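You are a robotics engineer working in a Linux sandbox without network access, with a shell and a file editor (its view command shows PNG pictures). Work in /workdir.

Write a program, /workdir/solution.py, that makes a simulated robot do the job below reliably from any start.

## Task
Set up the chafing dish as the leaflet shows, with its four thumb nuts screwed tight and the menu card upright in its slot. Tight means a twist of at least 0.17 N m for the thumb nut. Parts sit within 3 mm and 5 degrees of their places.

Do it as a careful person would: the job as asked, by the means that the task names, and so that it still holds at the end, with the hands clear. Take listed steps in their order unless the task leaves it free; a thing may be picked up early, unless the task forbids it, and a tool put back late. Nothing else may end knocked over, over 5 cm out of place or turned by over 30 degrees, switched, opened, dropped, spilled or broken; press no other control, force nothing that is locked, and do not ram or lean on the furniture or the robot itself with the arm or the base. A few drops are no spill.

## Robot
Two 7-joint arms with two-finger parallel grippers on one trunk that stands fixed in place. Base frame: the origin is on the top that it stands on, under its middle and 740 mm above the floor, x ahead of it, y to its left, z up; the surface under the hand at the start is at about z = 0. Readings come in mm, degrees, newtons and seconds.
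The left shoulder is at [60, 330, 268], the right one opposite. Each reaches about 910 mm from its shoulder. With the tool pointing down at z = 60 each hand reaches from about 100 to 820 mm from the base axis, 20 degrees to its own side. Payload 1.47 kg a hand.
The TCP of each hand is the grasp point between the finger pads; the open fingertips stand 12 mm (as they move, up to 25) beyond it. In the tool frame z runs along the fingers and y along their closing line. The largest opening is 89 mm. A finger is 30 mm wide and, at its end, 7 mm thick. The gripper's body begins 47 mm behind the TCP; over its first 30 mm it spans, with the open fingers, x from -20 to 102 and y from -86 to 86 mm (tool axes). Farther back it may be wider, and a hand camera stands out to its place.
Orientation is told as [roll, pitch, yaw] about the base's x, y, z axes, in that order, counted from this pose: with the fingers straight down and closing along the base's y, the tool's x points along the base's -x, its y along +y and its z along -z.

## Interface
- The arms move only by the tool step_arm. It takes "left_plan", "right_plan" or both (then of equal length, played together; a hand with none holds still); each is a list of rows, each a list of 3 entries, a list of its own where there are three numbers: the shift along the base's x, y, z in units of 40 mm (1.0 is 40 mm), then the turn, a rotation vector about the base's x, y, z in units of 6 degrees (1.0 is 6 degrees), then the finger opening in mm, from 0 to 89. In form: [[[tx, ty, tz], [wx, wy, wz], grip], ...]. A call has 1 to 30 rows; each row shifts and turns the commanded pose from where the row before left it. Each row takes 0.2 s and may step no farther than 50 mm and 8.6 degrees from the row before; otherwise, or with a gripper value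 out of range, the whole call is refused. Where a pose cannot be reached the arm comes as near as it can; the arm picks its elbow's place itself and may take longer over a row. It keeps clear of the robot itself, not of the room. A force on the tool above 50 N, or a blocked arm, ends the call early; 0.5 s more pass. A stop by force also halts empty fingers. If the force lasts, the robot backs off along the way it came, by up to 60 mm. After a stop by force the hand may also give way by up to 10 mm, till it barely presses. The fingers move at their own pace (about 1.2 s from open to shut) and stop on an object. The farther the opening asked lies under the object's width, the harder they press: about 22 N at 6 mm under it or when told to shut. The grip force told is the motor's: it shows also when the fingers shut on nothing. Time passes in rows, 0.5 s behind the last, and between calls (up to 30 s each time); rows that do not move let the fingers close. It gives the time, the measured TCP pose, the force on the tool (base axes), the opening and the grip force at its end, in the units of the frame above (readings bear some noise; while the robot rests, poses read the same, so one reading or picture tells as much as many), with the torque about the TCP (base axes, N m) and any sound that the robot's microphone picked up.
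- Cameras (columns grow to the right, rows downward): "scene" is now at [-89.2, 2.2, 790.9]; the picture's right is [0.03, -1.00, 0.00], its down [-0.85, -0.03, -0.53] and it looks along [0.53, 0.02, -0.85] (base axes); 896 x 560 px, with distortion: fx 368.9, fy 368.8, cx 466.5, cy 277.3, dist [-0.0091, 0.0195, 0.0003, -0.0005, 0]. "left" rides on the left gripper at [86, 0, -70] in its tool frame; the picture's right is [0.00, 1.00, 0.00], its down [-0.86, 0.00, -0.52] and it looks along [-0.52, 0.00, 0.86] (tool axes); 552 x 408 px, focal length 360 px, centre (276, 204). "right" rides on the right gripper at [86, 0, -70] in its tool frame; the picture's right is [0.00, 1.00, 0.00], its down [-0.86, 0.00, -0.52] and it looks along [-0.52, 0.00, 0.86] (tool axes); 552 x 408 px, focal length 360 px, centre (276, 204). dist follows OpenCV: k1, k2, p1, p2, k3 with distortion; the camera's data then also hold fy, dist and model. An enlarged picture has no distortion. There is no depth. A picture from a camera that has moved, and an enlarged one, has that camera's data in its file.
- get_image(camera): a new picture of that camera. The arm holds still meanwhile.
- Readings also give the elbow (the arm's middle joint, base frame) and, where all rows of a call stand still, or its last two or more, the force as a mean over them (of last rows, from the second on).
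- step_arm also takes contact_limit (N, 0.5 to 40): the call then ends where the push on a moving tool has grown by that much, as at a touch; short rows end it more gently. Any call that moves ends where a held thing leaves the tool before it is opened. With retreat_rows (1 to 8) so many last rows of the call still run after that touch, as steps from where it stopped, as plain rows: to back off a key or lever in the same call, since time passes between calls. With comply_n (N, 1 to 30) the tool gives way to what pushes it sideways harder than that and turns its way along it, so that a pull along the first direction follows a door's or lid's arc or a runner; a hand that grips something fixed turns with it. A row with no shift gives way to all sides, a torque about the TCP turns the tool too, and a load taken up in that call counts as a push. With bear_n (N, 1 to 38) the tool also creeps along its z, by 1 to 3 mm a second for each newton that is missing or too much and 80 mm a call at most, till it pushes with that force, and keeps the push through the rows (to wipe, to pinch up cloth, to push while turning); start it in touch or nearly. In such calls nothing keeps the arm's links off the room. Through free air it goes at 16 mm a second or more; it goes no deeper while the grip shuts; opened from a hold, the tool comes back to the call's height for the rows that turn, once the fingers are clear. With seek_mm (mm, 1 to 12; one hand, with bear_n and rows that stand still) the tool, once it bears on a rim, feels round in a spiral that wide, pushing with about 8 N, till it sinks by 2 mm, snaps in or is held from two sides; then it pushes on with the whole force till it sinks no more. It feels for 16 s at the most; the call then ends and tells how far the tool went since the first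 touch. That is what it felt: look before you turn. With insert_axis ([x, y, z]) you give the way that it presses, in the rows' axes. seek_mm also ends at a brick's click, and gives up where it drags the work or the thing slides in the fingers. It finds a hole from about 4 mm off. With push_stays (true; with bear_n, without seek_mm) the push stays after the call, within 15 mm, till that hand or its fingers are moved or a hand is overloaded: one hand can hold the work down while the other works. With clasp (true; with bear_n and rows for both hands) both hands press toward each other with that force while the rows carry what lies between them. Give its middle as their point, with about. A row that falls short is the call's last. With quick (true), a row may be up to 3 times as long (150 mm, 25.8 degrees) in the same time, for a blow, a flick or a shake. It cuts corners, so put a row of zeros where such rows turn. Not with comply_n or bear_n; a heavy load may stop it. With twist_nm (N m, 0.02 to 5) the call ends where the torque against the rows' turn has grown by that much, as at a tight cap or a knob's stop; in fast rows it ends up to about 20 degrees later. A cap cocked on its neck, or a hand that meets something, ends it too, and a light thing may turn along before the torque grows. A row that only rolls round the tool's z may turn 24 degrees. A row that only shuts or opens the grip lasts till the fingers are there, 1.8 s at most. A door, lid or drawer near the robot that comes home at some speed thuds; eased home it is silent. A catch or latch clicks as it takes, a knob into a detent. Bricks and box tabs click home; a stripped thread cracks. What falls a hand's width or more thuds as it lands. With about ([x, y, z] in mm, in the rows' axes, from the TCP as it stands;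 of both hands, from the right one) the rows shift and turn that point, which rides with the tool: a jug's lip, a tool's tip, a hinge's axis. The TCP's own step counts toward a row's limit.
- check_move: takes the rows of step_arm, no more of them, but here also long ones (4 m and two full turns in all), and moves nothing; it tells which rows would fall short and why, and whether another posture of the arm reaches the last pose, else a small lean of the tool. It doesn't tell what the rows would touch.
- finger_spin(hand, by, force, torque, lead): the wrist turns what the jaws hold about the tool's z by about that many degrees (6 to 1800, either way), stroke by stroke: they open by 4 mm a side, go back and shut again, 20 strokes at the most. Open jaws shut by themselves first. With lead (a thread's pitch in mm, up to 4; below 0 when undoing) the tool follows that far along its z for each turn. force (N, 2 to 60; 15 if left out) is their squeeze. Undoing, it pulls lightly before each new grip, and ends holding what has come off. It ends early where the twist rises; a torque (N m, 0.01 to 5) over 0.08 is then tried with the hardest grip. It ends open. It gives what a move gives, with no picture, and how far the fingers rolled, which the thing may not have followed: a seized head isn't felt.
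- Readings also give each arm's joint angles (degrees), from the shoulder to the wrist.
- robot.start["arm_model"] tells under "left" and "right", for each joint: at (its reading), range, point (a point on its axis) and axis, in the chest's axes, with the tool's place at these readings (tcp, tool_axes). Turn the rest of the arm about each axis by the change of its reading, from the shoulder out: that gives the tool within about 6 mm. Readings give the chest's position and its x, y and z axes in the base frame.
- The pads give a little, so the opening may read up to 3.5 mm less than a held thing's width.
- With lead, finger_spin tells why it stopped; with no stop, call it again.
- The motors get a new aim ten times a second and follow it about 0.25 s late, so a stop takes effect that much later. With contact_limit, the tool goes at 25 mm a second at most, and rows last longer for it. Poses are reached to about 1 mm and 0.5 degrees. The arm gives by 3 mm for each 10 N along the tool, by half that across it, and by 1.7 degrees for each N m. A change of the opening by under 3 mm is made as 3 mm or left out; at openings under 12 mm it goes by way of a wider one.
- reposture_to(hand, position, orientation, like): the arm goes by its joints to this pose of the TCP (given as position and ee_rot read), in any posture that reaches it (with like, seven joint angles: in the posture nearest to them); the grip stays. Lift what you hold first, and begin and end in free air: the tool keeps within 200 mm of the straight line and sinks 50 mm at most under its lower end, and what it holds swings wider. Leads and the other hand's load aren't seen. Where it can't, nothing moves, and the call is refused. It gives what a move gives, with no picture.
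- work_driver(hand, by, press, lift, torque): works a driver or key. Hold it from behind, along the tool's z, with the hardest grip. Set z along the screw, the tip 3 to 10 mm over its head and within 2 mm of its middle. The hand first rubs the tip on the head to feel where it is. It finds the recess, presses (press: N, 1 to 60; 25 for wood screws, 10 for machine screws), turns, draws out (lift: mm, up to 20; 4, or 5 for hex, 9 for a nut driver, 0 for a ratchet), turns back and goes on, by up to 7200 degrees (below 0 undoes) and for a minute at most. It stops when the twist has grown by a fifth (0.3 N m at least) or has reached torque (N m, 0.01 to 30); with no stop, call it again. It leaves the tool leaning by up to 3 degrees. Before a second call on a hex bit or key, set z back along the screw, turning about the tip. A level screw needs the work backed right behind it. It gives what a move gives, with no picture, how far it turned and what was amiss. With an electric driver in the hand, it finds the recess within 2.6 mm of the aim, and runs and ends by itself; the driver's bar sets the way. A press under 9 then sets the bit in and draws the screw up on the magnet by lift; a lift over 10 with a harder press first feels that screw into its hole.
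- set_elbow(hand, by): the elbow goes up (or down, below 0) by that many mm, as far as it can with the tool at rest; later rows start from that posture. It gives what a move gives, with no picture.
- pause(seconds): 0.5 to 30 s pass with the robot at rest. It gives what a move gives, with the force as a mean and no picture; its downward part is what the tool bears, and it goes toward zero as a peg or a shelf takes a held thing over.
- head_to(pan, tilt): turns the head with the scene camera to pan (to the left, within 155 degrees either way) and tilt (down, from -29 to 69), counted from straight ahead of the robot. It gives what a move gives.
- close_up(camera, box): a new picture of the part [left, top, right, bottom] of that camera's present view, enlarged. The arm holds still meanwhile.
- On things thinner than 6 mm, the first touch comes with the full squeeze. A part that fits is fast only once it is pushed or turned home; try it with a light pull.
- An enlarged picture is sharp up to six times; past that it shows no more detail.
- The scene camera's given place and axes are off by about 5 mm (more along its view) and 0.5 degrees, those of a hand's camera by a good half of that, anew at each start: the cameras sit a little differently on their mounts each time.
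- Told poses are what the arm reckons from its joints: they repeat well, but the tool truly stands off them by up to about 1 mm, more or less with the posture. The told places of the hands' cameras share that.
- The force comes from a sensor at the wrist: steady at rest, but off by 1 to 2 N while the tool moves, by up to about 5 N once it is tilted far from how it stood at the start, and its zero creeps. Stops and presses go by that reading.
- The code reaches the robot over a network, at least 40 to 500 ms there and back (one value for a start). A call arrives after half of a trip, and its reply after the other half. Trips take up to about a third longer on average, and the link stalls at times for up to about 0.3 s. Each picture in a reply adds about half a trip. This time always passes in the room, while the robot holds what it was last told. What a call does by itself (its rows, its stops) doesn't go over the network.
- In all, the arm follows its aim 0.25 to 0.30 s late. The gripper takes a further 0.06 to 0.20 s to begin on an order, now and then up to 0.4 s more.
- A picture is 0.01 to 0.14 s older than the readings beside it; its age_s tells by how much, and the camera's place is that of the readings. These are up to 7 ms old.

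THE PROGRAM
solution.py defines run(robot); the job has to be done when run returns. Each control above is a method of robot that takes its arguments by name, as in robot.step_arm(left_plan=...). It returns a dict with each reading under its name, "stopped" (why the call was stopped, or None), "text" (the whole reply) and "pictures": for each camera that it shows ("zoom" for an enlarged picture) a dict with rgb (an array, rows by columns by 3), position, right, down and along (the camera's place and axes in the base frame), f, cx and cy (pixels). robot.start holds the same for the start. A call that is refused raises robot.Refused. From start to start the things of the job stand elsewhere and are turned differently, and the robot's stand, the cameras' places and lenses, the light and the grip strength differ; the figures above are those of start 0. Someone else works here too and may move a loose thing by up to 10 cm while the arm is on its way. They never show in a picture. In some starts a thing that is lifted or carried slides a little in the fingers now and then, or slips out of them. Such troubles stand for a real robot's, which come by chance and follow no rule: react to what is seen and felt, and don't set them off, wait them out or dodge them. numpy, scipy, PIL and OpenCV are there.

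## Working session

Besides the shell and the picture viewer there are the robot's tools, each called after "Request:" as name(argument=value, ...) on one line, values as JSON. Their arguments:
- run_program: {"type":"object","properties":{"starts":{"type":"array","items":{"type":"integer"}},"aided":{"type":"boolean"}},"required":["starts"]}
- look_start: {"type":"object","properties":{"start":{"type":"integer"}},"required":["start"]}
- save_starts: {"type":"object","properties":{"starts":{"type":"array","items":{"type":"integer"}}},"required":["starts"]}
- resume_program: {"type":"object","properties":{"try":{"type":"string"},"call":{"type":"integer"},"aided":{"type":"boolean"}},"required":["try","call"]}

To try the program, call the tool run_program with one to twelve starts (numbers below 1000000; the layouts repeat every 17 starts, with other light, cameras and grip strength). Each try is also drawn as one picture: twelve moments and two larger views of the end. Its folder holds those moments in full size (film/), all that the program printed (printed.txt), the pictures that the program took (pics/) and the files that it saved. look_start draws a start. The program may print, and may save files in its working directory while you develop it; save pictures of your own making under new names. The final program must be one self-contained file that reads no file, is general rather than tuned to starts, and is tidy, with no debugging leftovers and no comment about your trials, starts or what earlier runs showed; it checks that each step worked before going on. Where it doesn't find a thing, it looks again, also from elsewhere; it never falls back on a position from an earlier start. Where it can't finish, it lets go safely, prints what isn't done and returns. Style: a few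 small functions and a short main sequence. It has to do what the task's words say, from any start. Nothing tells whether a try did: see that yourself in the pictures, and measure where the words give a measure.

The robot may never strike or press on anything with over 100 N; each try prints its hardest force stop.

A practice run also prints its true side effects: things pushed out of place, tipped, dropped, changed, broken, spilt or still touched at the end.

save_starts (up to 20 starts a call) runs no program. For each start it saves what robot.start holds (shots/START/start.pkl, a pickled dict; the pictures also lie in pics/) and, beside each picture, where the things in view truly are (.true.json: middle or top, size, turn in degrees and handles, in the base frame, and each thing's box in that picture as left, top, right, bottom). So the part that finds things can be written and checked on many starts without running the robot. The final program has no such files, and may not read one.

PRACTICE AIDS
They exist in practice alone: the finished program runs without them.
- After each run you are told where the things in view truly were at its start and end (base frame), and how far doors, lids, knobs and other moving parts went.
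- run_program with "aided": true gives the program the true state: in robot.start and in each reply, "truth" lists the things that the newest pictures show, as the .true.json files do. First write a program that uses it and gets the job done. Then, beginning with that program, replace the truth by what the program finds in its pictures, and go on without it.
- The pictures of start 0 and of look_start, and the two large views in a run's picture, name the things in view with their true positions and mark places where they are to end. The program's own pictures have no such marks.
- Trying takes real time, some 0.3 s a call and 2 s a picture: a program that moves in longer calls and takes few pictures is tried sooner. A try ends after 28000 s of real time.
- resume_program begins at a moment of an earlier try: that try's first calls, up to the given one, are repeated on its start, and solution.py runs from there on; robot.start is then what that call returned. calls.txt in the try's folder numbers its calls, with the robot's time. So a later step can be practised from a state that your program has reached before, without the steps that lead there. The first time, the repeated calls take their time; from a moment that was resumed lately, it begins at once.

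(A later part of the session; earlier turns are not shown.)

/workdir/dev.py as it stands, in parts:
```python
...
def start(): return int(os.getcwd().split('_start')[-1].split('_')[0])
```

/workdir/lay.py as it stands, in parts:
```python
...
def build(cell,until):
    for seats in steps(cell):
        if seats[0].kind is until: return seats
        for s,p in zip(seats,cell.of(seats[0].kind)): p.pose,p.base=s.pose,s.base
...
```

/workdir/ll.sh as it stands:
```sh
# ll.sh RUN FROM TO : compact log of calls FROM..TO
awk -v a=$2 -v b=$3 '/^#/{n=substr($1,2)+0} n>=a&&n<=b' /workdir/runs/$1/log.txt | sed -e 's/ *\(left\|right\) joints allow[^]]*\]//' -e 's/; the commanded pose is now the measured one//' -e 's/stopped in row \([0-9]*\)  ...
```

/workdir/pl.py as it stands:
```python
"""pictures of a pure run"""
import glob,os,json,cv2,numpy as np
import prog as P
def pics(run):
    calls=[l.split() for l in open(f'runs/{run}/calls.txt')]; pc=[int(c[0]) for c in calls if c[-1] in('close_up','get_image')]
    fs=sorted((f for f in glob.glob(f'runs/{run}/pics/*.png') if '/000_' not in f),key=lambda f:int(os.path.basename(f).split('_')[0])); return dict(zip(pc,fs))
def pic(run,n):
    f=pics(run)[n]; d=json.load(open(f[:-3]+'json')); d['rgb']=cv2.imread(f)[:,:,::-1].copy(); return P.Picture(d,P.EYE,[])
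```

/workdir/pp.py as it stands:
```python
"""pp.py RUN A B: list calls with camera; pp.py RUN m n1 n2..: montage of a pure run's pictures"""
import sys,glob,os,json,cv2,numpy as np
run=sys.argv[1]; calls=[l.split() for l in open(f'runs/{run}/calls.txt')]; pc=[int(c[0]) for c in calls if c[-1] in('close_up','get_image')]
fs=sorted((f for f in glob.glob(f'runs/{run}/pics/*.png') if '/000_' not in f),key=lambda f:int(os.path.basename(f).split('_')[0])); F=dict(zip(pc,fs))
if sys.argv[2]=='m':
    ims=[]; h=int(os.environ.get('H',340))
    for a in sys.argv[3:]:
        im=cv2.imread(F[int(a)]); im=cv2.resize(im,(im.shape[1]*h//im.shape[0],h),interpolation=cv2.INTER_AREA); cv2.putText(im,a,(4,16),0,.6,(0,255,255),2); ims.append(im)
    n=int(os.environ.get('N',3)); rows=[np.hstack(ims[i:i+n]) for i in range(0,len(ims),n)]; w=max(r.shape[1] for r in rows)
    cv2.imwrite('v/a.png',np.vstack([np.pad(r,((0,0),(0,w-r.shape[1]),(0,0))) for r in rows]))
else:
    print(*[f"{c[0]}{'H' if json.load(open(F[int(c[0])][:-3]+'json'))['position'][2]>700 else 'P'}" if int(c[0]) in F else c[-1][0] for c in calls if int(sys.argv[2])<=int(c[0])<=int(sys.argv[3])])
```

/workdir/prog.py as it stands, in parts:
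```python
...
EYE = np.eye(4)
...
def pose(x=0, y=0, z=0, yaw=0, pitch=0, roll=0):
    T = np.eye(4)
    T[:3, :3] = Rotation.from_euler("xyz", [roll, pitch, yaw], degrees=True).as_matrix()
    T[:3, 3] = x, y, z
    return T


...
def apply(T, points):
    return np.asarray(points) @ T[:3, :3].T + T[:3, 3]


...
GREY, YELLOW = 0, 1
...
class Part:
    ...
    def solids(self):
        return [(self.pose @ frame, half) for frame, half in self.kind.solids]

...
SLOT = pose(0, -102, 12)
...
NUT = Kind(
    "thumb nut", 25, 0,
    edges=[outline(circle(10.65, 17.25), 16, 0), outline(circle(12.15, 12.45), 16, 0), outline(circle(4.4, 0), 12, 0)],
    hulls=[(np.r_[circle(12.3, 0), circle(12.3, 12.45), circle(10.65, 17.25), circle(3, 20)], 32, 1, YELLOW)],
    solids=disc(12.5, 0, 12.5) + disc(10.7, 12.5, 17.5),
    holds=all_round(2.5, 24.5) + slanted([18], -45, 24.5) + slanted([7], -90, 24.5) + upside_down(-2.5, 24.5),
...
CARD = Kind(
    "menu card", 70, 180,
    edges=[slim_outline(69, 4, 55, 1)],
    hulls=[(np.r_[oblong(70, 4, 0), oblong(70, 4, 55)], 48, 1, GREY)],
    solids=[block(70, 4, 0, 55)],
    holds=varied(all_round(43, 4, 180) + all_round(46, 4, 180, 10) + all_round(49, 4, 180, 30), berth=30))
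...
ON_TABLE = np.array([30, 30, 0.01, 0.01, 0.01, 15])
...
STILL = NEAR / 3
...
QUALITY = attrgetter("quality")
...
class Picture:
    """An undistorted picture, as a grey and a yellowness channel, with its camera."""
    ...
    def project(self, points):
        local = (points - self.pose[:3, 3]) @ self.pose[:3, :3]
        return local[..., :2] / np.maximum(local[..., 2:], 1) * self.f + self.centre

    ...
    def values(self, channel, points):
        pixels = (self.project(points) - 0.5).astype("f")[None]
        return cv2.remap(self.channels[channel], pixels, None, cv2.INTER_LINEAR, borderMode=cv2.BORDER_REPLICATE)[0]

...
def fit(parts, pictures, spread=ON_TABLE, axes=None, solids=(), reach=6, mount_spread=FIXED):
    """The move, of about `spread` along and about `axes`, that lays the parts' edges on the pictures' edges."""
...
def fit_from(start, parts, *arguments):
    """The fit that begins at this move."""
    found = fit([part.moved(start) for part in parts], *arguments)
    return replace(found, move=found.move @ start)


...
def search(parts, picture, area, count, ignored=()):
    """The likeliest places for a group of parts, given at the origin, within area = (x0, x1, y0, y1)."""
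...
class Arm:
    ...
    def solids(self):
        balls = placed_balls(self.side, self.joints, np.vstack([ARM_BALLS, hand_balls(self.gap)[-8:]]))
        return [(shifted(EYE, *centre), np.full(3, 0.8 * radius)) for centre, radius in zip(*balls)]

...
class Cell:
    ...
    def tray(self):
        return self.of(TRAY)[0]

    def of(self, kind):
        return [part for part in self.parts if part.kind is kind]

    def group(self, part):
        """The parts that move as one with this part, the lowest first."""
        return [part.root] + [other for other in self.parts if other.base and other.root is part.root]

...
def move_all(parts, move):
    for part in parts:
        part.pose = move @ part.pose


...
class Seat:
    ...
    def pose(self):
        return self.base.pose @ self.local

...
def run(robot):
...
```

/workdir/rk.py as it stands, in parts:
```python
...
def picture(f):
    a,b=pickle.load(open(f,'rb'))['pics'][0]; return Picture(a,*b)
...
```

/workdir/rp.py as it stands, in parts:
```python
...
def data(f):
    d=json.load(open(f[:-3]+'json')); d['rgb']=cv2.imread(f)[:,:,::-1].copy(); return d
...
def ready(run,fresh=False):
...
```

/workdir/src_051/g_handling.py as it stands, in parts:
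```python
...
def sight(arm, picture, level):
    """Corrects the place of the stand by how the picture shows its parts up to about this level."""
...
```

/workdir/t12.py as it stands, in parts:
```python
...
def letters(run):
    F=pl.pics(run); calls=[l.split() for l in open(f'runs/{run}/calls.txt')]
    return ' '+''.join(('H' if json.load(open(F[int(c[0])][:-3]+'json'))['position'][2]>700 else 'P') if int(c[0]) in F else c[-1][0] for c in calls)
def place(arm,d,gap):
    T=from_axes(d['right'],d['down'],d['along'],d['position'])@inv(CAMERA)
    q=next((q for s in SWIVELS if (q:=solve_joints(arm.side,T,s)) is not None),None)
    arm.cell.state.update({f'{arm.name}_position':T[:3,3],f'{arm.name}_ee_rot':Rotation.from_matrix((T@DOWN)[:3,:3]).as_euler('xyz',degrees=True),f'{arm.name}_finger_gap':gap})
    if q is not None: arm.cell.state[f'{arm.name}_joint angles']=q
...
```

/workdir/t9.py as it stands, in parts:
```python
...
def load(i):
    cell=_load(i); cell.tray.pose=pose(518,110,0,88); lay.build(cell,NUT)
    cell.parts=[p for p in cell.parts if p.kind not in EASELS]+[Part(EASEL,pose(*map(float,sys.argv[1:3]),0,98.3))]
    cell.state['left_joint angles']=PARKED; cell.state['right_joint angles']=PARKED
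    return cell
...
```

```bash
cd /workdir && for f in $(grep -l "DONE menu card" runs/*/log.txt); do echo -n "$(echo $f | cut -d/ -f2) "; grep -h "fit card" $f | tail -1 | sed 's/.*OK//; s/ d \[.*\] err/ err/' | cut -c1-120; done | tail -60; python - <<'E'
import pl,cv2,numpy as np
ims=[]
for r,n in (('051_start271',707),('051_start278',814),('051_start272',778)):
    F=pl.pics(r); ims.append(cv2.imread(F[n]))
cv2.imwrite('v/a.png',np.hstack(ims))
E
```

```text
023_start9 026_start56 027_start18 027_start71 027_start74 027_start75 028_start101 028_start86 029_start89 030_start0 030_start116 030_start95 031_start0 031_start108 034_start136 034_start139 034_start143 034_start144 034_start145 034_start148 034_start149 034_start150 036_start159 036_start161 036_start163 036_start169 036_start170 043_start209 044_start212 044_start213 044_start214 044_start215 044_start217 044_start218 044_start220 044_start221 044_start222 044_start223 044_start224 
```

View /workdir/v/a.png

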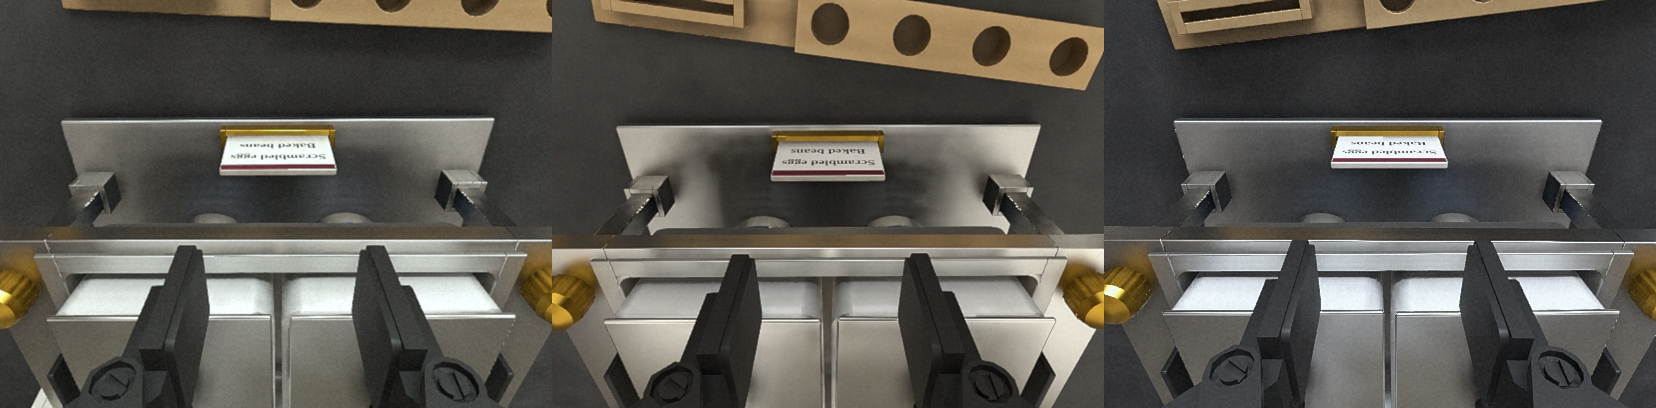

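```bash
cd /workdir && for f in $(grep -l "DONE menu card" runs/*/log.txt); do echo -n "$(echo $f | cut -d/ -f2) "; grep -h "fit menu card" $f | tail -1 | sed 's/.*OK//; s/ d \[.*\] err/ err/; s/ d \[.*//' | cut -c1-120; done | tail -60; cat src/c_vision.py | sed -n 1,200p
```

```text
023_start9  q0.92 n56 (598.9 -45.2 12.0|-0.0 0.0 128.2) err[ 0.9 -0.2 -0.5] yaw0.2 tilt0 0.0s
026_start56  q0.95 n56 (634.1 115.0 12.0|-0.0 -0.0 91.2) err[ 0.1 -0.  -0.5] yaw0.2 tilt0 0.0s
027_start18  q0.93 n56 (623.4 108.1 12.1|-0.0 -0.0 89.1) err[ 0.4  0.1 -0.4] yaw0.1 tilt0 0.0s
027_start71  q0.51 n58 (592.2 -57.8 12.0|0.0 -0.0 134.0) err[ 1.2 -0.8 -5.5] yaw2.0 tilt10 0.0s
027_start74  q0.95 n56 (581.7 -48.4 12.1|-0.0 -0.0 134.3) err[-0.3 -0.4 -0.4] yaw0.3 tilt0 0.0s
027_start75  q0.92 n56 (593.1 -28.9 12.1|-0.0 0.0 136.3) err[-0.9  0.  -0.4] yaw0.3 tilt0 0.0s
028_start101  q0.90 n56 (607.7 -11.7 12.1|-0.0 -0.0 139.5) err[-0.3  0.3 -0.4] yaw-0.5 tilt0 0.0s
028_start86  q0.88 n56 (621.2 108.5 12.0|-0.0 0.0 88.4) err[ 0.2  0.5 -0.5] yaw0.4 tilt0 0.0s
029_start89  q0.88 n56 (593.0 -40.0 12.1|-0.0 -0.0 139.5) err[-1.  -0.  -0.4] yaw-0.5 tilt0 0.0s
030_start0  q0.93 n56 (585.8 -50.2 12.2|-0.1 0.0 138.1) err[ 0.8  0.8 -0.3] yaw0.1 tilt0 0.0s
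030_start116  q0.95 n56 (607.0 -58.2 12.1|-0.0 -0.0 130.9) err[-0.  -0.3 -0.4] yaw-0.1 tilt0 0.0s
030_start95  q0.88 n56 (614.3 -45.1 12.1|-0.0 0.0 135.1) err[ 0.3  0.9 -0.4] yaw0.1 tilt0 0.0s
031_start0  q0.95 n56 (587.0 -51.2 12.2|-0.0 0.0 138.0) err[ 1.  -0.3 -0.3] yaw-0.0 tilt0 0.0s
031_start108  q0.88 n56 (604.7 -30.6 12.3|-0.0 0.0 132.9) err[ 0.7 -0.6 -0.2] yaw-0.1 tilt0 0.0s
034_start136  q0.95 n56 (586.1 -49.6 12.0|0.0 -0.0 137.7) err[ 0.1  1.4 -0.5] yaw-0.3 tilt0 0.0s
034_start139  q0.95 n56 (568.9 -77.6 12.1|-0.0 0.0 132.2) err[ 0.9 -0.6 -0.4] yaw0.2 tilt0 0.0s
034_start143  q0.92 n56 (594.7 -29.2 12.1|-0.0 0.0 136.7) err[ 0.7  0.8 -0.4] yaw0.7 tilt0 0.0s
034_start144  q0.81 n56 (604.7 -38.2 12.2|-0.1 -0.0 140.6) err[ 0.7 -0.2 -0.3] yaw-0.4 tilt0 0.0s
034_start145  q0.90 n56 (600.3 -45.0 12.0|0.0 0.0 127.7) err[ 1.3 -0.  -0.5] yaw-0.3 tilt0 0.0s
034_start148  q0.88 n56 (584.6 -37.2 12.2|-0.0 -0.0 143.7) err[-0.4 -0.3 -0.3] yaw-0.3 tilt0 0.0s
034_start149  q0.86 n56 (605.9 88.6 12.2|-0.1 -0.0 84.4) err[-0.2 -0.4 -0.3] yaw0.4 tilt0 0.0s
034_start150  q0.95 n56 (606.3 -57.4 12.1|-0.0 0.0 130.5) err[ 0.3 -0.4 -0.4] yaw-0.5 tilt0 0.0s
036_start159  q0.86 n56 (605.1 -31.9 12.1|-0.0 -0.0 133.4) err[ 0.1  0.1 -0.4] yaw0.4 tilt0 0.0s
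036_start161  q0.88 n56 (597.4 -44.0 12.2|-0.0 -0.0 140.8) err[-0.6  1.  -0.3] yaw-0.2 tilt0 0.0s
036_start163  q0.95 n56 (609.8 -53.3 12.1|-0.0 -0.0 135.3) err[ 0.8 -0.3 -0.4] yaw0.3 tilt0 0.0s
036_start169  q0.88 n56 (608.1 -13.3 12.2|-0.0 -0.0 139.7) err[ 0.1 -1.4 -0.3] yaw-0.3 tilt0 0.0s
036_start170  q0.81 n56 (585.8 -50.9 12.1|-0.0 0.0 137.9) err[ 0.7  0.1 -0.4] yaw-0.1 tilt0 0.0s
043_start209  q0.95 n56 (633.1 113.1 12.2|-0.0 0.0 91.0) err[-0.9 -1.9 -0.3] yaw0.0 tilt0 0.0s
044_start212  q0.88 n56 (597.1 -45.3 12.1|-0.0 0.0 140.6) err[-0.9  0.7 -0.4] yaw0.6 tilt0 0.0s
044_start213  q0.86 n56 (600.1 -46.5 12.1|-0.0 0.0 127.8) err[ 0.1  0.5 -0.4] yaw-0.2 tilt0 0.0s
044_start214  q0.95 n56 (588.7 -53.0 12.1|-0.0 0.0 135.0) err[ 0.7  0.  -0.4] yaw0.0 tilt0 0.0s
044_start215  q0.92 n56 (604.6 -34.1 12.1|-0.0 -0.0 133.6) err[-0.4 -0.1 -0.4] yaw-0.4 tilt0 0.0s
044_start217  q0.93 n56 (602.9 86.8 12.2|-0.0 0.0 83.9) err[-0.1 -0.2 -0.3] yaw-0.1 tilt0 0.0s
044_start218  q0.95 n56 (606.4 -60.4 12.1|-0.0 -0.0 130.3) err[-0.6 -2.4 -0.4] yaw-0.7 tilt0 0.0s
044_start220  q0.88 n56 (608.6 -12.7 12.1|-0.0 0.0 139.5) err[ 0.6  0.3 -0.4] yaw-0.5 tilt0 0.0s
044_start221  q0.95 n56 (585.2 -50.6 12.2|-0.0 0.0 138.3) err[ 0.2  0.3 -0.3] yaw0.3 tilt0 0.0s
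044_start222  q0.93 n56 (619.8 106.1 12.0|-0.0 -0.0 88.7) err[ 0.8  0.1 -0.5] yaw0.7 tilt0 0.0s
044_start223  q0.95 n56 (560.9 -51.6 12.2|-0.0 -0.0 135.0) err[ 1.9  2.4 -0.3] yaw1.0 tilt0 0.0s
044_start224  q0.90 n56 (564.4 -84.8 12.0|-0.0 0.0 132.2) err[ 1.4 -0.8 -0.5] yaw0.2 tilt0 0.0s
# ---------------------------------------------------------------- seeing

ON_TABLE = np.array([30, 30, 0.01, 0.01, 0.01, 15])
NEAR = np.array([3, 3, 0.01, 0.01, 0.01, 1])
STILL = NEAR / 3
ROUGH = np.array([30, 30, 4, 0.5, 0.5, 15])
ANY_WAY = np.array([15, 15, 15, 10, 10, 10])
FIXED = np.full(6, 1e-4)
QUALITY = attrgetter("quality")


def blocked(points, eye, solids):
    """Which points are hidden from the eye by these boxes."""
    if not solids:
        return np.zeros(len(points), bool)
    frames, half = np.array([s[0] for s in solids]), np.array([s[1] for s in solids])[..., None] - 0.6
    back = frames[:, :3, :3].transpose(0, 2, 1)
    start, ray = back @ (points.T - frames[:, :3, 3:]), back @ (eye - points).T + 1e-9
    a, b = (-half - start) / ray, (half - start) / ray
    enter, leave = np.minimum(a, b).max(1), np.maximum(a, b).min(1)
    return ((enter < leave) & (enter > 0) & (enter < 1)).any(0)


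class Picture:
    """An undistorted picture, as a grey and a yellowness channel, with its camera."""

    def __init__(self, data, mount=EYE, fingers=()):
        self.told = from_axes(data["right"], data["down"], data["along"], data["position"])
        self.pose = self.told @ mount
        self.f, self.centre = data["f"], np.array([data["cx"], data["cy"]])
        self.fingers = list(fingers)
        rgb = data["rgb"].astype("f")
        smooth = cv2.GaussianBlur(rgb, (0, 0), 1)
        warm, blue = smooth[..., :2].mean(2), smooth[..., 2]
        self.channels = np.array([rgb.mean(2), (warm - blue) / (warm + blue + 12)])
        self.size = np.array(rgb.shape[1::-1])

    def project(self, points):
        local = (points - self.pose[:3, 3]) @ self.pose[:3, :3]
        return local[..., :2] / np.maximum(local[..., 2:], 1) * self.f + self.centre

    def scale(self, points):
        """Pixels to the mm at these points."""
        return self.f / np.maximum((points - self.pose[:3, 3]) @ self.pose[:3, 2], 1)

    def sightline(self, pixel, levels):
        """The points at these levels that show at the pixel."""
        ray = self.pose[:3, :3] @ np.r_[(pixel - self.centre) / self.f, 1]
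        return self.pose[:3, 3] + np.outer((levels - self.pose[2, 3]) / ray[2], ray)

    def inside(self, pixels, rim=4):
        return ((pixels > rim) & (pixels < self.size - rim)).all(-1)

    def values(self, channel, points):
        pixels = (self.project(points) - 0.5).astype("f")[None]
        return cv2.remap(self.channels[channel], pixels, None, cv2.INTER_LINEAR, borderMode=cv2.BORDER_REPLICATE)[0]

    def tint(self, part):
        """The yellowness of the picture where the part's middle is."""
        return np.median(self.values(YELLOW, (part.corners + 2 * part.corners.mean(0)) / 3))

    def faces(self, points, normals, share, solids):
        """Which points of a surface are in view and turned to the camera by at least this cosine."""
        views = self.pose[:3, 3] - points
        turned = (views * normals).sum(1) > share * norm(views, axis=1) * norm(normals, axis=1)
        return turned & ~blocked(points, self.pose[:3, 3], self.fingers + solids)

    def edges(self, parts, solids=()):
        """The parts' unhidden edge samples: points, pixels, inward normals in the picture, signs, channels."""
        eye, samples = self.pose[:3, 3], []
        for part in parts:
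            T, rows = part.pose, np.vstack(part.kind.edges or [np.zeros((0, 8))])
            rows = [rows[~blocked(apply(T, rows[:, :3]), eye, part.solids)]]
            for corners, count, sign, channel in part.kind.hulls:
                order = cv2.convexHull(self.project(apply(T, corners)).astype("f"), clockwise=True, returnPoints=False)
                rows.append(outline(corners[order.ravel()], count, sign, channel))
            rows = np.vstack(rows)
            rows[:, :3], rows[:, 3:6] = apply(T, rows[:, :3]), rows[:, 3:6] @ T[:3, :3].T
            rows[:, 6] *= np.where((T[2, 3] > 6) & (rows[:, 7] == GREY), 0.25, 1)
            others = [solid for other in parts if other is not part for solid in other.solids]
            samples.append(rows[~blocked(rows[:, :3], eye, self.fingers + list(solids) + others)])
        rows = np.vstack(samples)
        pixels = self.project(rows[:, :3])
        along = self.project(rows[:, :3] + rows[:, 3:6]) - pixels
        normals = along[:, ::-1] * [1, -1] / (norm(along, axis=1)[:, None] + 1e-9)
        return rows[:, :3], pixels, normals, rows[:, 6], rows[:, 7].astype(int)

    def match(self, parts, reach, solids):
        """For each edge sample in view: how far (mm) along its normal the picture shows an edge, if at all."""
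        sample = self.edges(parts, solids)
        points, pixels, normals, signs, channels = [a[self.inside(sample[1])] for a in sample]
        if not len(points):
            return points, normals, np.zeros(0), np.zeros(0, bool)
        scale = self.scale(points)
        span = np.clip(reach * scale, 2, 45)[:, None]
        steps = np.arange(-int(span.max() + 3), int(span.max() + 3) + 0.1, 0.5)
        sideways = normals[:, ::-1] * [-1, 1]
        profile = np.zeros((len(points), len(steps)))
        for aside, channel in product((-3, -1.5, 0, 1.5, 3), set(channels)):
            grid = (pixels + aside * sideways - 0.5)[:, None] + steps[:, None] * normals[:, None]
            values = cv2.remap(self.channels[channel], grid.astype("f"), None, cv2.INTER_LINEAR,
                               borderMode=cv2.BORDER_REPLICATE)
            profile += values * (channels == channel)[:, None] / 5
        slope = 2 * gaussian_filter1d(profile, 1.6, axis=1, order=1)
        slope = slope * signs[:, None] + abs(slope) * (1 - abs(signs[:, None]))
        strength = slope / np.where(channels[:, None] == GREY, 0.03 * (profile + 25), 0.008)
        peak = (slope >= np.roll(slope, 1, 1)) & (slope >= np.roll(slope, -1, 1)) & (abs(steps) <= span)
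        merit = peak * (strength > 1) * np.sqrt(np.maximum(slope, 0)) * np.exp(-(steps / span) ** 2)
        i, k = np.arange(len(points)), merit.argmax(1).clip(1, len(steps) - 2)
        before, at, after = slope[i, k - 1], slope[i, k], slope[i, k + 1]
        offset = steps[k] + 0.25 * (before - after) / np.minimum(before - 2 * at + after, -1e-9)
        return points, normals, offset / scale, merit[i, k] > 0

    def direction_maps(self, slack, ignored=()):
        """Edge strength within `slack` pixels, for each channel: 16 directions, then 16 of either sign."""
        maps = []
        for image, floor in ((np.log(self.channels[GREY] + 15), 0.035), (self.channels[YELLOW], 0.02)):
            gy, gx = np.gradient(cv2.GaussianBlur(image, (0, 0), max(0.8, slack / 3)))
            size = np.hypot(gx, gy) + 1e-9
            weight = size ** 2 / (size ** 2 + (floor / max(1, slack / 3)) ** 2)
            kernel = np.ones((2 * round(slack) + 1,) * 2, "u1")
            signed = []
            for a in np.arange(16) * np.pi / 8:
                facing = ((gx * float(np.cos(a)) + gy * float(np.sin(a))) / size - 0.7).clip(0) / 0.3
                near = cv2.dilate((255 * facing * weight).astype("u1"), kernel)
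                signed.append(cv2.blur(near, kernel.shape))
            maps += signed + [np.maximum(signed[k], signed[k - 8]) for k in range(16)]
        blind = np.pad(np.zeros(self.size[::-1] - 2, "u1"), 1, constant_values=1)
        for corners in ignored:
            cv2.fillConvexPoly(blind, cv2.convexHull(self.project(corners).astype("i4")), 1)
        return np.where(blind, np.uint8(60), maps)


@dataclass
class Fit:
    move: np.ndarray
    quality: float                                  # the share of the edge samples in view that the pictures show
    count: int
    mount: np.ndarray


def share_shown(hits, ways):
    """The share of the edge samples that are hits; less if those that face some one way are mostly misses."""
    shares = np.linalg.solve(ways.T @ ways + 3 * np.eye(2), ways.T * hits @ ways + 1.2 * np.eye(2))
    return min(hits.sum() / (len(hits) + 3), 1.6 * np.linalg.eigvals(shares).real.min())


def fit(parts, pictures, spread=ON_TABLE, axes=None, solids=(), reach=6, mount_spread=FIXED):
    """The move, of about `spread` along and about `axes`, that lays the parts' edges on the pictures' edges."""
    axes = pose(*parts[0].pose[:3, 3]) if axes is None else axes
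    move, mount = EYE, inv(pictures[0].told) @ pictures[0].pose
    prior, x = 1.0 / np.r_[spread, mount_spread] ** 2, np.zeros(12)
    if not parts[0].kind.period and lean(parts[0].pose) < 45:
        prior[5] = 1e6
    for span in np.geomspace(reach, parts[0].kind.vague, 7):
        rows, misses, hits, ways = [], [], [], []
        for picture in pictures:
            points, normals, offset, found = picture.match([p.moved(move) for p in parts], span, solids)
            hits.append(found & (abs(offset) < np.maximum(0.7 * span, 1.1 / picture.scale(points))))
            seen = apply(inv(picture.pose), points)
            pull = np.c_[normals, -(normals * seen[:, :2]).sum(1) / seen[:, 2]]
            push = pull @ picture.pose[:3, :3].T @ axes[:3, :3]
            arm = apply(inv(axes), points) - x[:3]
            ways.append(push[:, :2] / (norm(push[:, :2], axis=1)[:, None] + 1e-9))
            rows.append(np.c_[push, np.radians(np.cross(arm, push)), -pull, -np.radians(np.cross(seen, pull))][found])
            misses.append(offset[found])
        J, miss, step = np.vstack(rows), np.concatenate(misses), np.zeros(12)
        for softness in (1, 0.5, 0.3, 0.3):
            weight = 2 / (1 + ((miss - J @ step) / (softness * span)) ** 2) ** 2
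            step = np.linalg.solve(J.T * weight @ J + np.diag(prior), J.T @ (weight * miss) - prior * x)
        x += step
        move = axes @ from_twist(x[:6]) @ inv(axes)
        if mount_spread is not FIXED:
            for picture in pictures:
                picture.pose = picture.told @ mount @ from_twist(x[6:])
    hits, ways = np.concatenate(hits), np.vstack(ways)
    return Fit(move, share_shown(hits, ways), len(hits), mount @ from_twist(x[6:]))


def fit_from(start, parts, *arguments):
    """The fit that begins at this move."""
    found = fit([part.moved(start) for part in parts], *arguments)
    return replace(found, move=found.move @ start)


def best_fit(best, parts, starts, enough, *arguments):
    """The best of a first fit and those begun at these moves, which are tried until one is good enough."""
    for start in starts:
        if best.quality < enough:
            best = max(best, fit_from(start, parts, *arguments), key=QUALITY)
    return best


def likeness(picture, maps, parts, shifts):
    """How well the picture's edges suit the parts, for each of the shifts."""
    points, _, normals, signs, channels = [a[::1 + len(a) // 80] for a in picture.edges(parts)]
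    way = np.round(np.arctan2(normals[:, 1], normals[:, 0]) * 8 / np.pi + 8 * (signs < 0)).astype(int) % 16
    seen, moves = apply(inv(picture.pose), points).astype("f"), (shifts @ picture.pose[:3, :3]).astype("f")
    x, y, z = seen.T[:, None] + moves.T[..., None]
    u, v = [(a / z.clip(1) * picture.f + int(centre)).clip(0, int(size) - 1).astype(int)
```

```bash
cd /workdir && cat > t17.py <<'E'
"""lean of the card in the last inspection picture of pure runs"""
import rp,dev,pl,lay,glob,json,sys,re
import prog as P
from prog import *
from t12 import letters,place
def last(run):
    c0=rp.ready(run); k=int(run.split('start')[1])%17; F=pl.pics(run); L=letters(run)
    m=re.search('s{7}(PH)[rs]{0,6}$',L)
    if not m: return None
    n=m.start(1); cell=lay.load(k); cell.mount,cell.head=c0.mount,c0.head; cell.tray.pose=c0.tray.pose
    while len(cell.of(NUT))<4: cell.parts.append(Part(NUT,EYE))
    lay.build(cell,CARD); stand=cell.group(cell.tray); arm=cell.arms[0]; d=rp.data(F[n]); place(arm,d,50)
    best=None
    for a in c0.arms:
        pic=Picture(d,a.mount,arm.fingers)
        f=max((fit_from(pose(*y*cell.tray.pose[:2,1]),stand,[pic],ON_TABLE,None,[],8) for y in (0,19,38)),key=QUALITY)
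        if not best or f.quality>best[0].quality: best=f,pic
    move_all(stand,best[0].move); pic=best[1]
    f=fit([cell.tray],[pic],STILL,None,cell.solids(but=[cell.tray]),2); move_all(stand,f.move)
    return cell,arm,pic,f,n
def one(run):
    r=last(run)
    if not r: return run+' -'
    cell,arm,pic,f,n=r; T=cell.tray.pose
    ys=np.arange(-112,-90,.1); xs=np.linspace(-30,30,31)
    prof=np.array([pic.values(GREY,apply(T,np.c_[xs,0*xs+y,0*xs+67])).mean() for y in ys])
    g=np.gradient(gaussian_filter1d(prof,3)); inner=ys[np.where(ys>-106,g,0).argmin()]
    drops=[round(ys[i],1) for i in range(1,len(g)-1) if g[i]<g[i-1] and g[i]<=g[i+1] and g[i]<0.25*g.min()]
    qs=[]
    for a in range(-9,10):
        card=Part(CARD,T@SLOT@pose(z=6,roll=-a)@pose(z=-6)); qs.append(fit([card],[pic],[1,.01,.01,.01,.01,.3],T@SLOT,cell.solids(),1.01).quality)
    u,v=pic.project(apply(T,[0,-102,45])).astype(int)
    cv2.imwrite(f'v/l_{run}.png',cv2.resize(pic.im[max(0,v-45):v+45,u-70:u+70],None,fx=3,fy=3,interpolation=cv2.INTER_CUBIC))
    return f'{run} #{n} tray q{f.quality:.2f} drops {[float(d) for d in drops]} lean {np.degrees((drops[-1]+100)/49):.1f} | '+''.join(str(min(9,int(q*10))) for q in qs)
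if __name__=='__main__':
    from multiprocessing import Pool
    for l in Pool(2).imap(one,sys.argv[1:] or [f.split('/')[1] for f in sorted(glob.glob('runs/0*/ready.pkl'))]): print(l,flush=True)
E
export OMP_NUM_THREADS=1; time python t17.py
```

```text
045_start225 #772 tray q0.74 drops [-111.5, -106.3, -99.5] lean 0.6 | 2663264618812033010
045_start226 #664 tray q0.78 drops [-105.5, -101.9, -99.1] lean 1.1 | 1144350846955133000
045_start227 #845 tray q0.77 drops [-111.2, -106.2, -102.4, -99.8] lean 0.2 | 1452557719951430100
045_start228 #684 tray q0.76 drops [-108.8, -102.8, -98.7, -95.6] lean 5.1 | 1022256106781587401
045_start229 #870 tray q0.31 drops [-111.3, -106.2, -102.7, -100.0] lean 0.0 | 0001245428251551100
045_start230 -
045_start231 -
045_start232 -
045_start233 #784 tray q0.84 drops [-106.4, -102.8, -99.7] lean 0.4 | 1562666618823230310
045_start234 #762 tray q0.67 drops [-106.0, -102.3, -99.6] lean 0.5 | 1254557719955143000
045_start235 #634 tray q0.79 drops [-106.3, -102.6, -99.6] lean 0.5 | 1453456819911141221
047_start248 #760 tray q0.79 drops [-111.1, -106.0, -102.4, -99.9] lean 0.1 | 2264557719954330110
047_start249 -
047_start250 #755 tray q0.72 drops [-109.5, -101.7, -98.8] lean 1.4 | 0013666666221134311
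047_start251 #742 tray q0.78 drops [-106.2, -99.5] lean 0.6 | 0563664518811133001
047_start252 #734 tray q0.71 drops [-111.6, -106.6, -102.9, -100.0] lean 0.0 | 2553557159551440111
047_start254 #793 tray q0.80 drops [-111.1, -106.1, -99.6] lean 0.5 | 1352566618811032010
047_start255 #671 tray q0.75 drops [-111.3, -105.9, -102.1, -99.3] lean 0.8 | 2253558819955132000
047_start256 -
047_start257 #912 tray q0.64 drops [-111.1, -106.1, -102.7, -99.9] lean 0.1 | 2363657619751440110
047_start258 #781 tray q0.79 drops [-111.4, -106.4, -99.6] lean 0.5 | 2663554618811032100
047_start259 #785 tray q0.43 drops [-111.6, -106.8, -100.4] lean -0.5 | 3633522031000110000
049_start260 #750 tray q0.78 drops [-108.6, -101.7, -98.7] lean 1.5 | 2002466776985335432
049_start261 #703 tray q0.79 drops [-106.7, -102.7, -100.0] lean 0.0 | 2562567129651430220
049_start262 #726 tray q0.81 drops [-110.8, -105.7, -99.0] lean 1.2 | 2256352314851132011
049_start263 #714 tray q0.77 drops [-110.9, -106.0, -102.4, -99.8] lean 0.2 | 1353557819851130000
049_start264 -
049_start265 #770 tray q0.70 drops [-110.9, -105.9, -99.2] lean 0.9 | 2365254417810032011
049_start266 #746 tray q0.76 drops [-111.1, -105.7, -98.9] lean 1.3 | 1256350514871033000
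049_start267 #781 tray q0.79 drops [-111.1, -105.9, -102.3, -99.5] lean 0.6 | 1154567818844133010
049_start268 -
049_start269 #699 tray q0.67 drops [-111.2, -105.9, -99.2] lean 0.9 | 2364663317811133001
051_start271 #707 tray q0.68 drops [-108.4, -102.4, -98.2, -95.4] lean 5.4 | 1221216505777199431
051_start272 #778 tray q0.79 drops [-107.0, -103.2, -100.4] lean -0.5 | 2424578199551430111
051_start273 #827 tray q0.84 drops [-111.6, -106.5, -99.9] lean 0.1 | 3674557718820330220
051_start274 #742 tray q0.76 drops [-110.8, -105.6, -101.8, -99.0] lean 1.2 | 1266350864874033010
051_start275 #801 tray q0.80 drops [-106.0, -99.3] lean 0.8 | 1252567718710032011
051_start276 #784 tray q0.80 drops [-111.0, -105.9, -102.4, -99.7] lean 0.4 | 1254567818843032000
051_start277 #702 tray q0.67 drops [-108.7, -100.8, -98.2] lean 2.1 | 5013456777788554432
051_start278 #814 tray q0.74 drops [-102.5, -95.0] lean 5.8 | 1442316614877558630
051_start279 #686 tray q0.80 drops [-111.5, -106.4, -102.5, -99.8] lean 0.2 | 2563557719941130110
051_start280 #703 tray q0.86 drops [-106.5, -102.7, -99.8] lean 0.2 | 2573557718711430111
051_start281 #736 tray q0.63 drops [-106.1, -102.4, -99.7] lean 0.4 | 1363556708941141111
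real	0m15.700s
user	0m24.180s
sys	0m0.350s
```

```bash
cd /workdir && python - <<'E'
import glob,cv2,numpy as np
fs=sorted(glob.glob('v/l_*.png')); ims=[]
for f in fs:
    im=cv2.resize(cv2.imread(f),(224,144),interpolation=cv2.INTER_AREA); cv2.putText(im,f[-7:-4],(2,14),0,.5,(0,255,255),1); ims.append(im)
while len(ims)%7: ims.append(0*ims[0])
cv2.imwrite('v/a.png',np.vstack([np.hstack(ims[i:i+7]) for i in range(0,len(ims),7)]))
E
for r in 044_start223 044_start218; do n=$(grep "DONE menu card" runs/$r/log.txt | awk '{print $6}'); W=200 sh ll.sh $r $((n-11)) $((n-2)); done
```

```text
#775 rep left [30 44 0 76 21 67 65]  -> t1739.9 [572.1 -42.3 97.6] [0.0 -20.0 -135.6] F [1.0 0.3 -1.0] gap 49.5 0.1
#776 l=1x[0 0 0 0 0 0] g89  -> t1741.4 [572.3 -41.6 96.7] [0.1 -20.1 -135.1] F [0.7 -0.4 -0.3] gap 88.9 0.1
#777 pic left
 fit burner tray 7 OK q0.63 n192 (489.5 -123.0 0.0|0.0 0.0 134.9) d [ 0.51 1.43 -0. ] [-0. 0. 0.09] err[2.3 2.7 0. ] yaw-0.1 tilt0
#778 l=3x[ 0.6 1.6 -59.7 0.1 -0. -0.1] g89 contact_limit=4  -> t1744.9 [572.7 -40.3 37.4] [0.1 -20.1 -135.2] F [0.9 -0.3 -0.4] gap 88.9 0.0
#779 l=8x[ 8.1 -8.2 0. 0. 0. 0. ] g89 contact_limit=2  -> t1747.2 [580.4 -47.6 37.3] [0.0 -20.1 -135.2] F [-0.2 0.8 -0.2] gap 88.9 0.8
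#780 l=15x[-15.8 15.5 0.1 -0.1 -0.1 0. ] g89 contact_limit=2  -> t1750.9 [565.0 -33.8 37.5] [0.2 -20.1 -135.2] F [2.1 -1.0 0.0] gap 88.9 0.5
#781 l=7x[ 7.7 -6.5 -0.1 0.1 0.1 -0. ] g89 contact_limit=2  -> t1753.0 [572.2 -39.4 36.8] [-0.3 -19.8 -135.0] F [0.9 -0.1 -0.5] gap 88.9 0.0
#782 l=1x[0 0 0 0 0 0] g89  -> t1753.9 [572.2 -39.5 37.0] [-0.3 -19.7 -135.0] F [0.8 -0.3 -0.6] gap 88.9 0.1
#783 l=4x[ 0.1 -0.1 25. 0. 0. 0. ] g89  -> t1755.4 [572.0 -39.4 62.3] [-0.3 -19.7 -135.0] F [0.8 -0.2 -0.6] gap 88.9 0.1
#784 l=4x[ 0. 0. 75. 0. 0. 0.] g89  -> t1757.0 [572.3 -39.2 136.6] [-0.3 -19.7 -135.0] F [0.1 -0.3 -0.5] gap 88.9 0.2
#723 pic left
 fit burner tray 7 OK q0.67 n120 (528.4 -124.8 0.0|0.0 -0.0 130.3) d [-0.12 0.03 -0. ] [0. 0. 0.01] err[-0.3 -0.6 0. ] yaw-0.7 tilt0
#724 l=4x[ 0.1 0.1 -60. -0.1 0. 0. ] g20 contact_limit=4  -> t1702.2 [636.5 -33.3 84.8] [-0.1 0.1 -139.7] F [-0.2 -0.2 -0.5] gap 20.0 0.0
#725 l=14x[-16. -13.6 0. 0. 0. 0. ] g20 contact_limit=3  -> t1705.7 [621.0 -46.9 85.1] [-0.1 0.1 -139.7] F [0.0 -0.2 -0.3] gap 20.0 0.2
#726 l=1x[ 3.8 3.2 -0. 0. 0. 0. ] g20  -> t1706.6 [624.9 -43.7 85.5] [-0.1 0.0 -139.7] F [0.2 -0.2 -0.3] gap 20.0 0.1
#727 l=2x[ 0. 0. 25. 0. 0. 0.] g20  -> t1707.7 [625.0 -43.8 110.3] [-0.1 0.1 -139.7] F [0.1 0.0 -0.6] gap 20.0 0.1
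#728 l=1x[-13.7 -11.7 0. 0. 0. 0. ] g20  -> t1708.8 [611.4 -55.8 109.8] [-0.1 0.1 -139.7] F [-0.2 -0.2 -0.5] gap 20.0 0.1
#729 l=11x[ -0. -0. -22. 0. 0. 0.] g20 contact_limit=4  -> t1711.8 [611.6 -56.1 92.5] [-0.1 0.0 -139.7] F [-0.3 0.0 0.6] gap 20.0 0.0 STOP11 touch; the commanded pose now lies on the row's line as far
#730 l=1x[0 0 0 0 0 0] g29  -> t1712.9 [610.5 -55.7 92.2] [-0.1 0.0 -139.7] F [-0.1 -0.1 -0.2] gap 28.8 0.1
#731 l=4x[ 0. -0. 25. 0. 0. 0.] g29  -> t1714.4 [611.0 -55.6 117.3] [-0.1 0.0 -139.7] F [0.0 0.1 -0.2] gap 28.8 0.1
#732 l=4x[ 0. 0. 75. 0. 0. 0.] g50  -> t1715.9 [611.0 -55.4 192.2] [0.3 -0.3 -139.7] F [0.5 0.0 -0.8] gap 50.0 0.1
```

View /workdir/v/a.png

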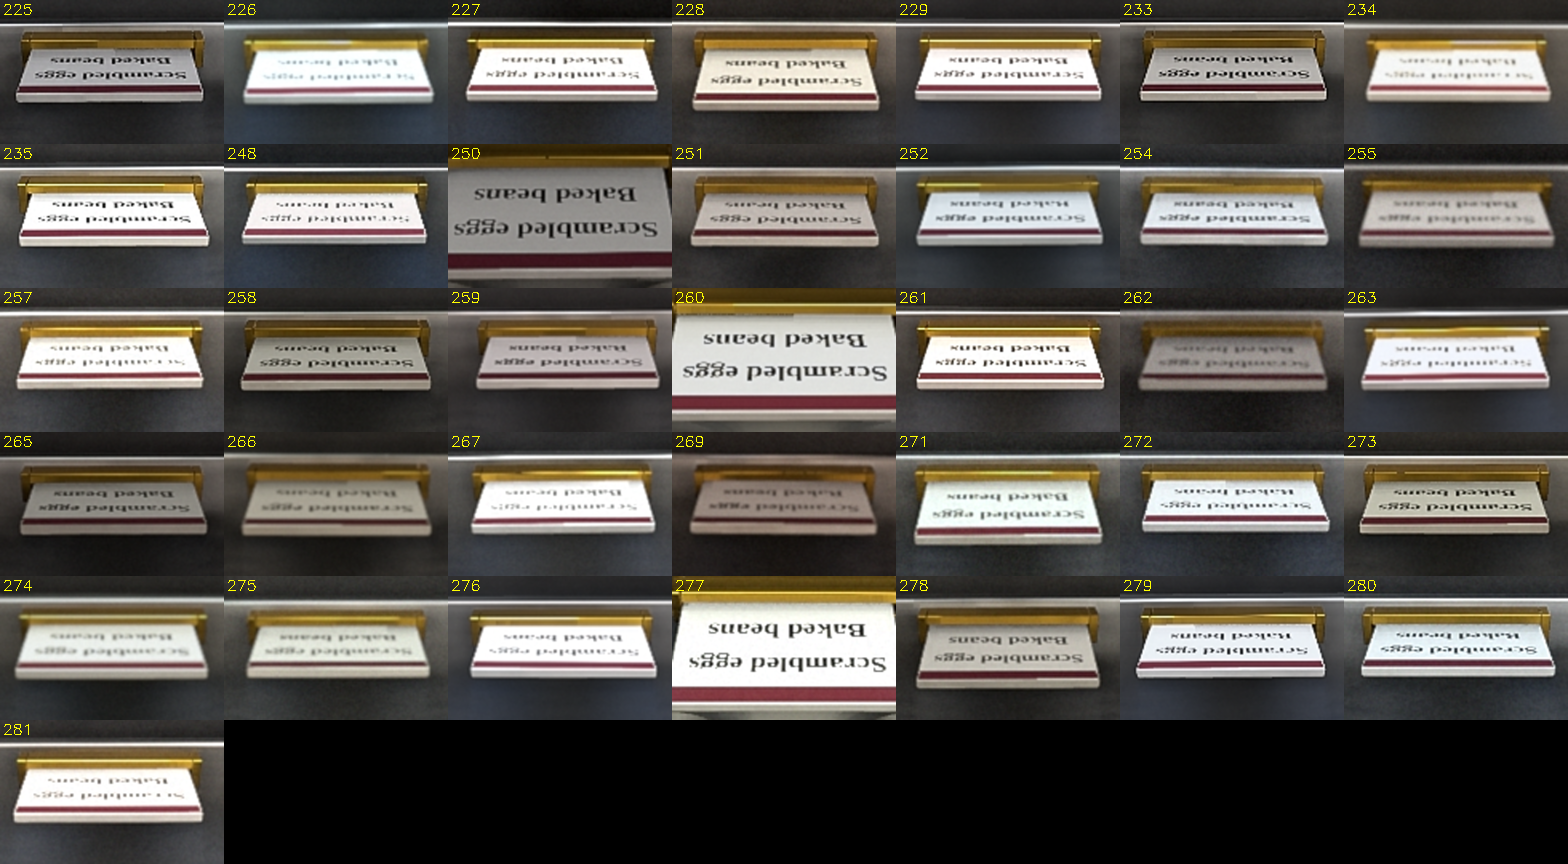

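```bash
cd /workdir && cat rp3.py; cat runs/051_start273/printed.txt; python pp.py 051_start273 640 790; cat > t18.py <<'E'
from t17 import *
def card_offset(cell, picture):
    def grey(y, z):
        return picture.values(GREY, apply(cell.tray.pose @ SLOT, [[x, y, z] for x in range(-28, 29, 2)])).mean()
    ys=np.arange(-8, 8, 0.25)
    s=np.array([grey(y, 56) + grey(y - 2, 47) - grey(y - 2, 52.5) - grey(y + 3.5, 56) for y in ys]); i=s.argmax()
    return ys[i], s[i], s[abs(ys-ys[i])>2.2].max()/s[i]
def two(run):
    r=last(run)
    if not r: return ''
    cell,arm,pic,f,n=r; a=card_offset(cell,pic); sight(arm,pic,0); b=card_offset(cell,pic)
    return '%s %.2f %.0f %.2f (%.2f) | '%(run[-3:],*a,b[0])
if __name__=='__main__':
    from multiprocessing import Pool
    print(*Pool(2).map(two,[f.split('/')[1] for f in sorted(glob.glob('runs/0*/ready.pkl'))]),sep='')
E
export OMP_NUM_THREADS=1; python t18.py
```

```text
"""replays a whole pure run on its recorded pictures (needs prog.py = that run's code)"""
import rp,dev,lay,sys,pl,prog as P
from prog import *
run=sys.argv[1]; last=int(sys.argv[2])
SLIP=list(map(int,sys.argv[3:]))
class R(rp.Replay):
    def step_arm(s,**k):
        if dev.N[0] in SLIP: s.width=0
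        return super().step_arm(**k)
    def close_up(s,camera,box):
        r=super().close_up(camera,box); d=r['pictures']['zoom']
        if dev.N[0]>last: raise SystemExit
        f0,c0,size=(360,np.array([276,204]),552) if camera!='scene' else (s.cell.head['f'],np.array([s.cell.head['cx'],s.cell.head['cy']]),896)
        k=d['f']/f0; got=np.r_[c0-np.array([d['cx'],d['cy']])/k]
        if abs(got-box[:2]).max()>4: dev.log('#',dev.N[0],camera,'asked',np.round(box),'recorded',got.round(),round(size/k))
        if camera!='scene':
            arm=s.cell.arms[camera=='right']; T=from_axes(d['right'],d['down'],d['along'],d['position'])@inv(CAMERA)
            if distance(T,arm.tool)>6: dev.log('#',dev.N[0],'tool off',dev.fmt(T),dev.fmt(arm.tool))
            r.update({f'{arm.name}_position':T[:3,3],f'{arm.name}_ee_rot':Rotation.from_matrix((T@DOWN)[:3,:3]).as_euler('xyz',degrees=True)})
        return r
cell=lay.load(int(run.split('start')[1])%17); cell.parts=[]; r=cell.robot=R(cell,run)
_a=P.approach
def approach(plan): r.width=plan.hold.width; _a(plan)
def lower(arm,level,limit=6): arm.slide(shifted(arm.tool,z=max(level,0)-arm.load.pose[2,3]),pace=10); return 0
P.approach,P.lower=approach,lower; dev.log=lambda *a:print(dev.N[0],*a,flush=True); P.carry=dev._carry
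_g=P.gauge
def gauge(cell,part,*a):
    _g(cell,part,*a); dev.log('GAUGE',*[f'{p.kind.name[-5:]}{(inv(cell.tray.pose)@p.pose)[:2,3].round(1)}{(heading((inv(cell.tray.pose)@p.pose)[:3,0])+90)%180-90:.1f}' for p in cell.parts if p.kind in (FRAME,PAN,DISH,LID) and (p.base or p is part)],dev.fmt(cell.tray.pose))
P.gauge=gauge
P.get_ready(cell); P.persist(cell,P.set_tray)
while seat:=next(open_seats(cell),None): P.fill(cell,seat)
Trying again: the thumb nut is not where it should be
Trying again: the food dish has slipped
r 641P 642H r s 645P s 647P s s s s s s s r 656P 657H r s 660P s 662P s 664P s s s s s s s s r 674P 675H r r s 679P s 681P s s s s s s s r 690P 691H r s 694H r s 697P s 699P s s 702P s r r r 707P 708P 709H s 711P 712P 713H s s s s s s s s s r 724P 725H r s 728P s 730P s s s s s s r 738P 739H r s 742H r s 745P s 747P s s 750P s r r r r 756P 757P 758H s 760P 761P 762H s s s s s s r 770P 771H r r s 775P s 777P s s s s s s s r 786P 787H r s 790Hmultiprocessing.pool.RemoteTraceback: 
"""
Traceback (most recent call last):
  File "/workdir/t18.py", line 11, in two
    cell,arm,pic,f,n=r; a=card_offset(cell,pic); sight(arm,pic,0); b=card_offset(cell,pic)
                                                 ~~~~~^^^^^^^^^^^
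  File "/workdir/prog.py", line 1614, in sight
    elif is_gone(cell, stand):
         ~~~~~~~^^^^^^^^^^^^^
  File "/workdir/prog.py", line 1481, in is_gone
    seen = fit(parts, [cell.look(parts[0].corners)], NEAR, None, cell.solids(but=parts), 3)
                       ~~~~~~~~~^^^^^^^^^^^^^^^^^^
  File "/workdir/prog.py", line 995, in look
    data = self.call("close_up", camera="scene", box=box)["pictures"]["zoom"]
           ~~~~~~~~~^^^^^^^^^^^^^^^^^^^^^^^^^^^^^^^^^^^^^
  File "/workdir/prog.py", line 967, in call
    raise Refusal(f"{control} was refused: {refusal}") from None
prog.Refusal: close_up was refused: 'R' object has no attribute 'close_up'
"""

The above exception was the direct cause of the following exception:

Traceback (most recent call last):
  File "/workdir/t18.py", line 15, in <module>
    print(*Pool(2).map(two,[f.split('/')[1] for f in sorted(glob.glob('runs/0*/ready.pkl'))]),sep='')
           ~~~~~~~~~~~^^^^^^^^^^^^^^^^^^^^^^^^^^^^^^^^^^^^^^^^^^^^^^^^^^^^^^^^^^^^^^^^^^^^^^^
prog.Refusal: close_up was refused: 'R' object has no attribute 'close_up'
```

```bash
cd /workdir && sed -i 's/; sight(arm,pic,0); b=card_offset(cell,pic)/\n    with suppress(Trouble): sight(arm,pic,0)\n    b=card_offset(cell,pic)/' t18.py && export OMP_NUM_THREADS=1; python t18.py; N=4 H=280 python pp.py 051_start273 m 724 728 730 738 770 775 777 786
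```

```text
225 0.75 269 0.72 (0.75) | 226 0.75 279 0.55 (0.75) | 227 -0.75 291 0.63 (-0.75) | 228 3.25 301 0.79 (3.25) | 229 0.50 298 0.61 (0.50) | 233 -0.75 285 0.71 (-0.75) | 234 0.00 276 0.53 (0.00) | 235 -0.50 339 0.60 (-0.50) | 248 -0.50 271 0.68 (-0.50) | 250 -1.00 186 0.95 (-1.00) | 251 0.50 279 0.56 (0.50) | 252 -0.25 295 0.64 (0.00) | 254 0.00 322 0.55 (0.25) | 255 0.25 238 0.63 (0.25) | 257 0.00 322 0.55 (0.00) | 258 0.50 253 0.60 (0.75) | 259 -0.25 281 0.53 (-0.25) | 260 -1.00 272 0.81 (-1.00) | 261 -1.25 326 0.66 (-1.25) | 262 0.50 221 0.50 (0.50) | 263 0.25 272 0.60 (0.25) | 265 0.50 205 0.54 (0.50) | 266 0.50 230 0.54 (0.50) | 267 0.25 302 0.60 (0.25) | 269 0.25 222 0.52 (0.25) | 271 3.50 302 0.85 (3.50) | 272 -0.25 315 0.55 (-0.25) | 273 0.50 285 0.65 (0.50) | 274 0.50 289 0.60 (0.50) | 275 0.25 302 0.53 (0.25) | 276 0.25 312 0.55 (0.25) | 277 -0.50 291 0.83 (-0.50) | 278 4.00 261 0.76 (4.00) | 279 0.75 315 0.73 (0.75) | 280 0.25 347 0.56 (0.25) | 281 0.50 322 0.54 (0.50) | 
```

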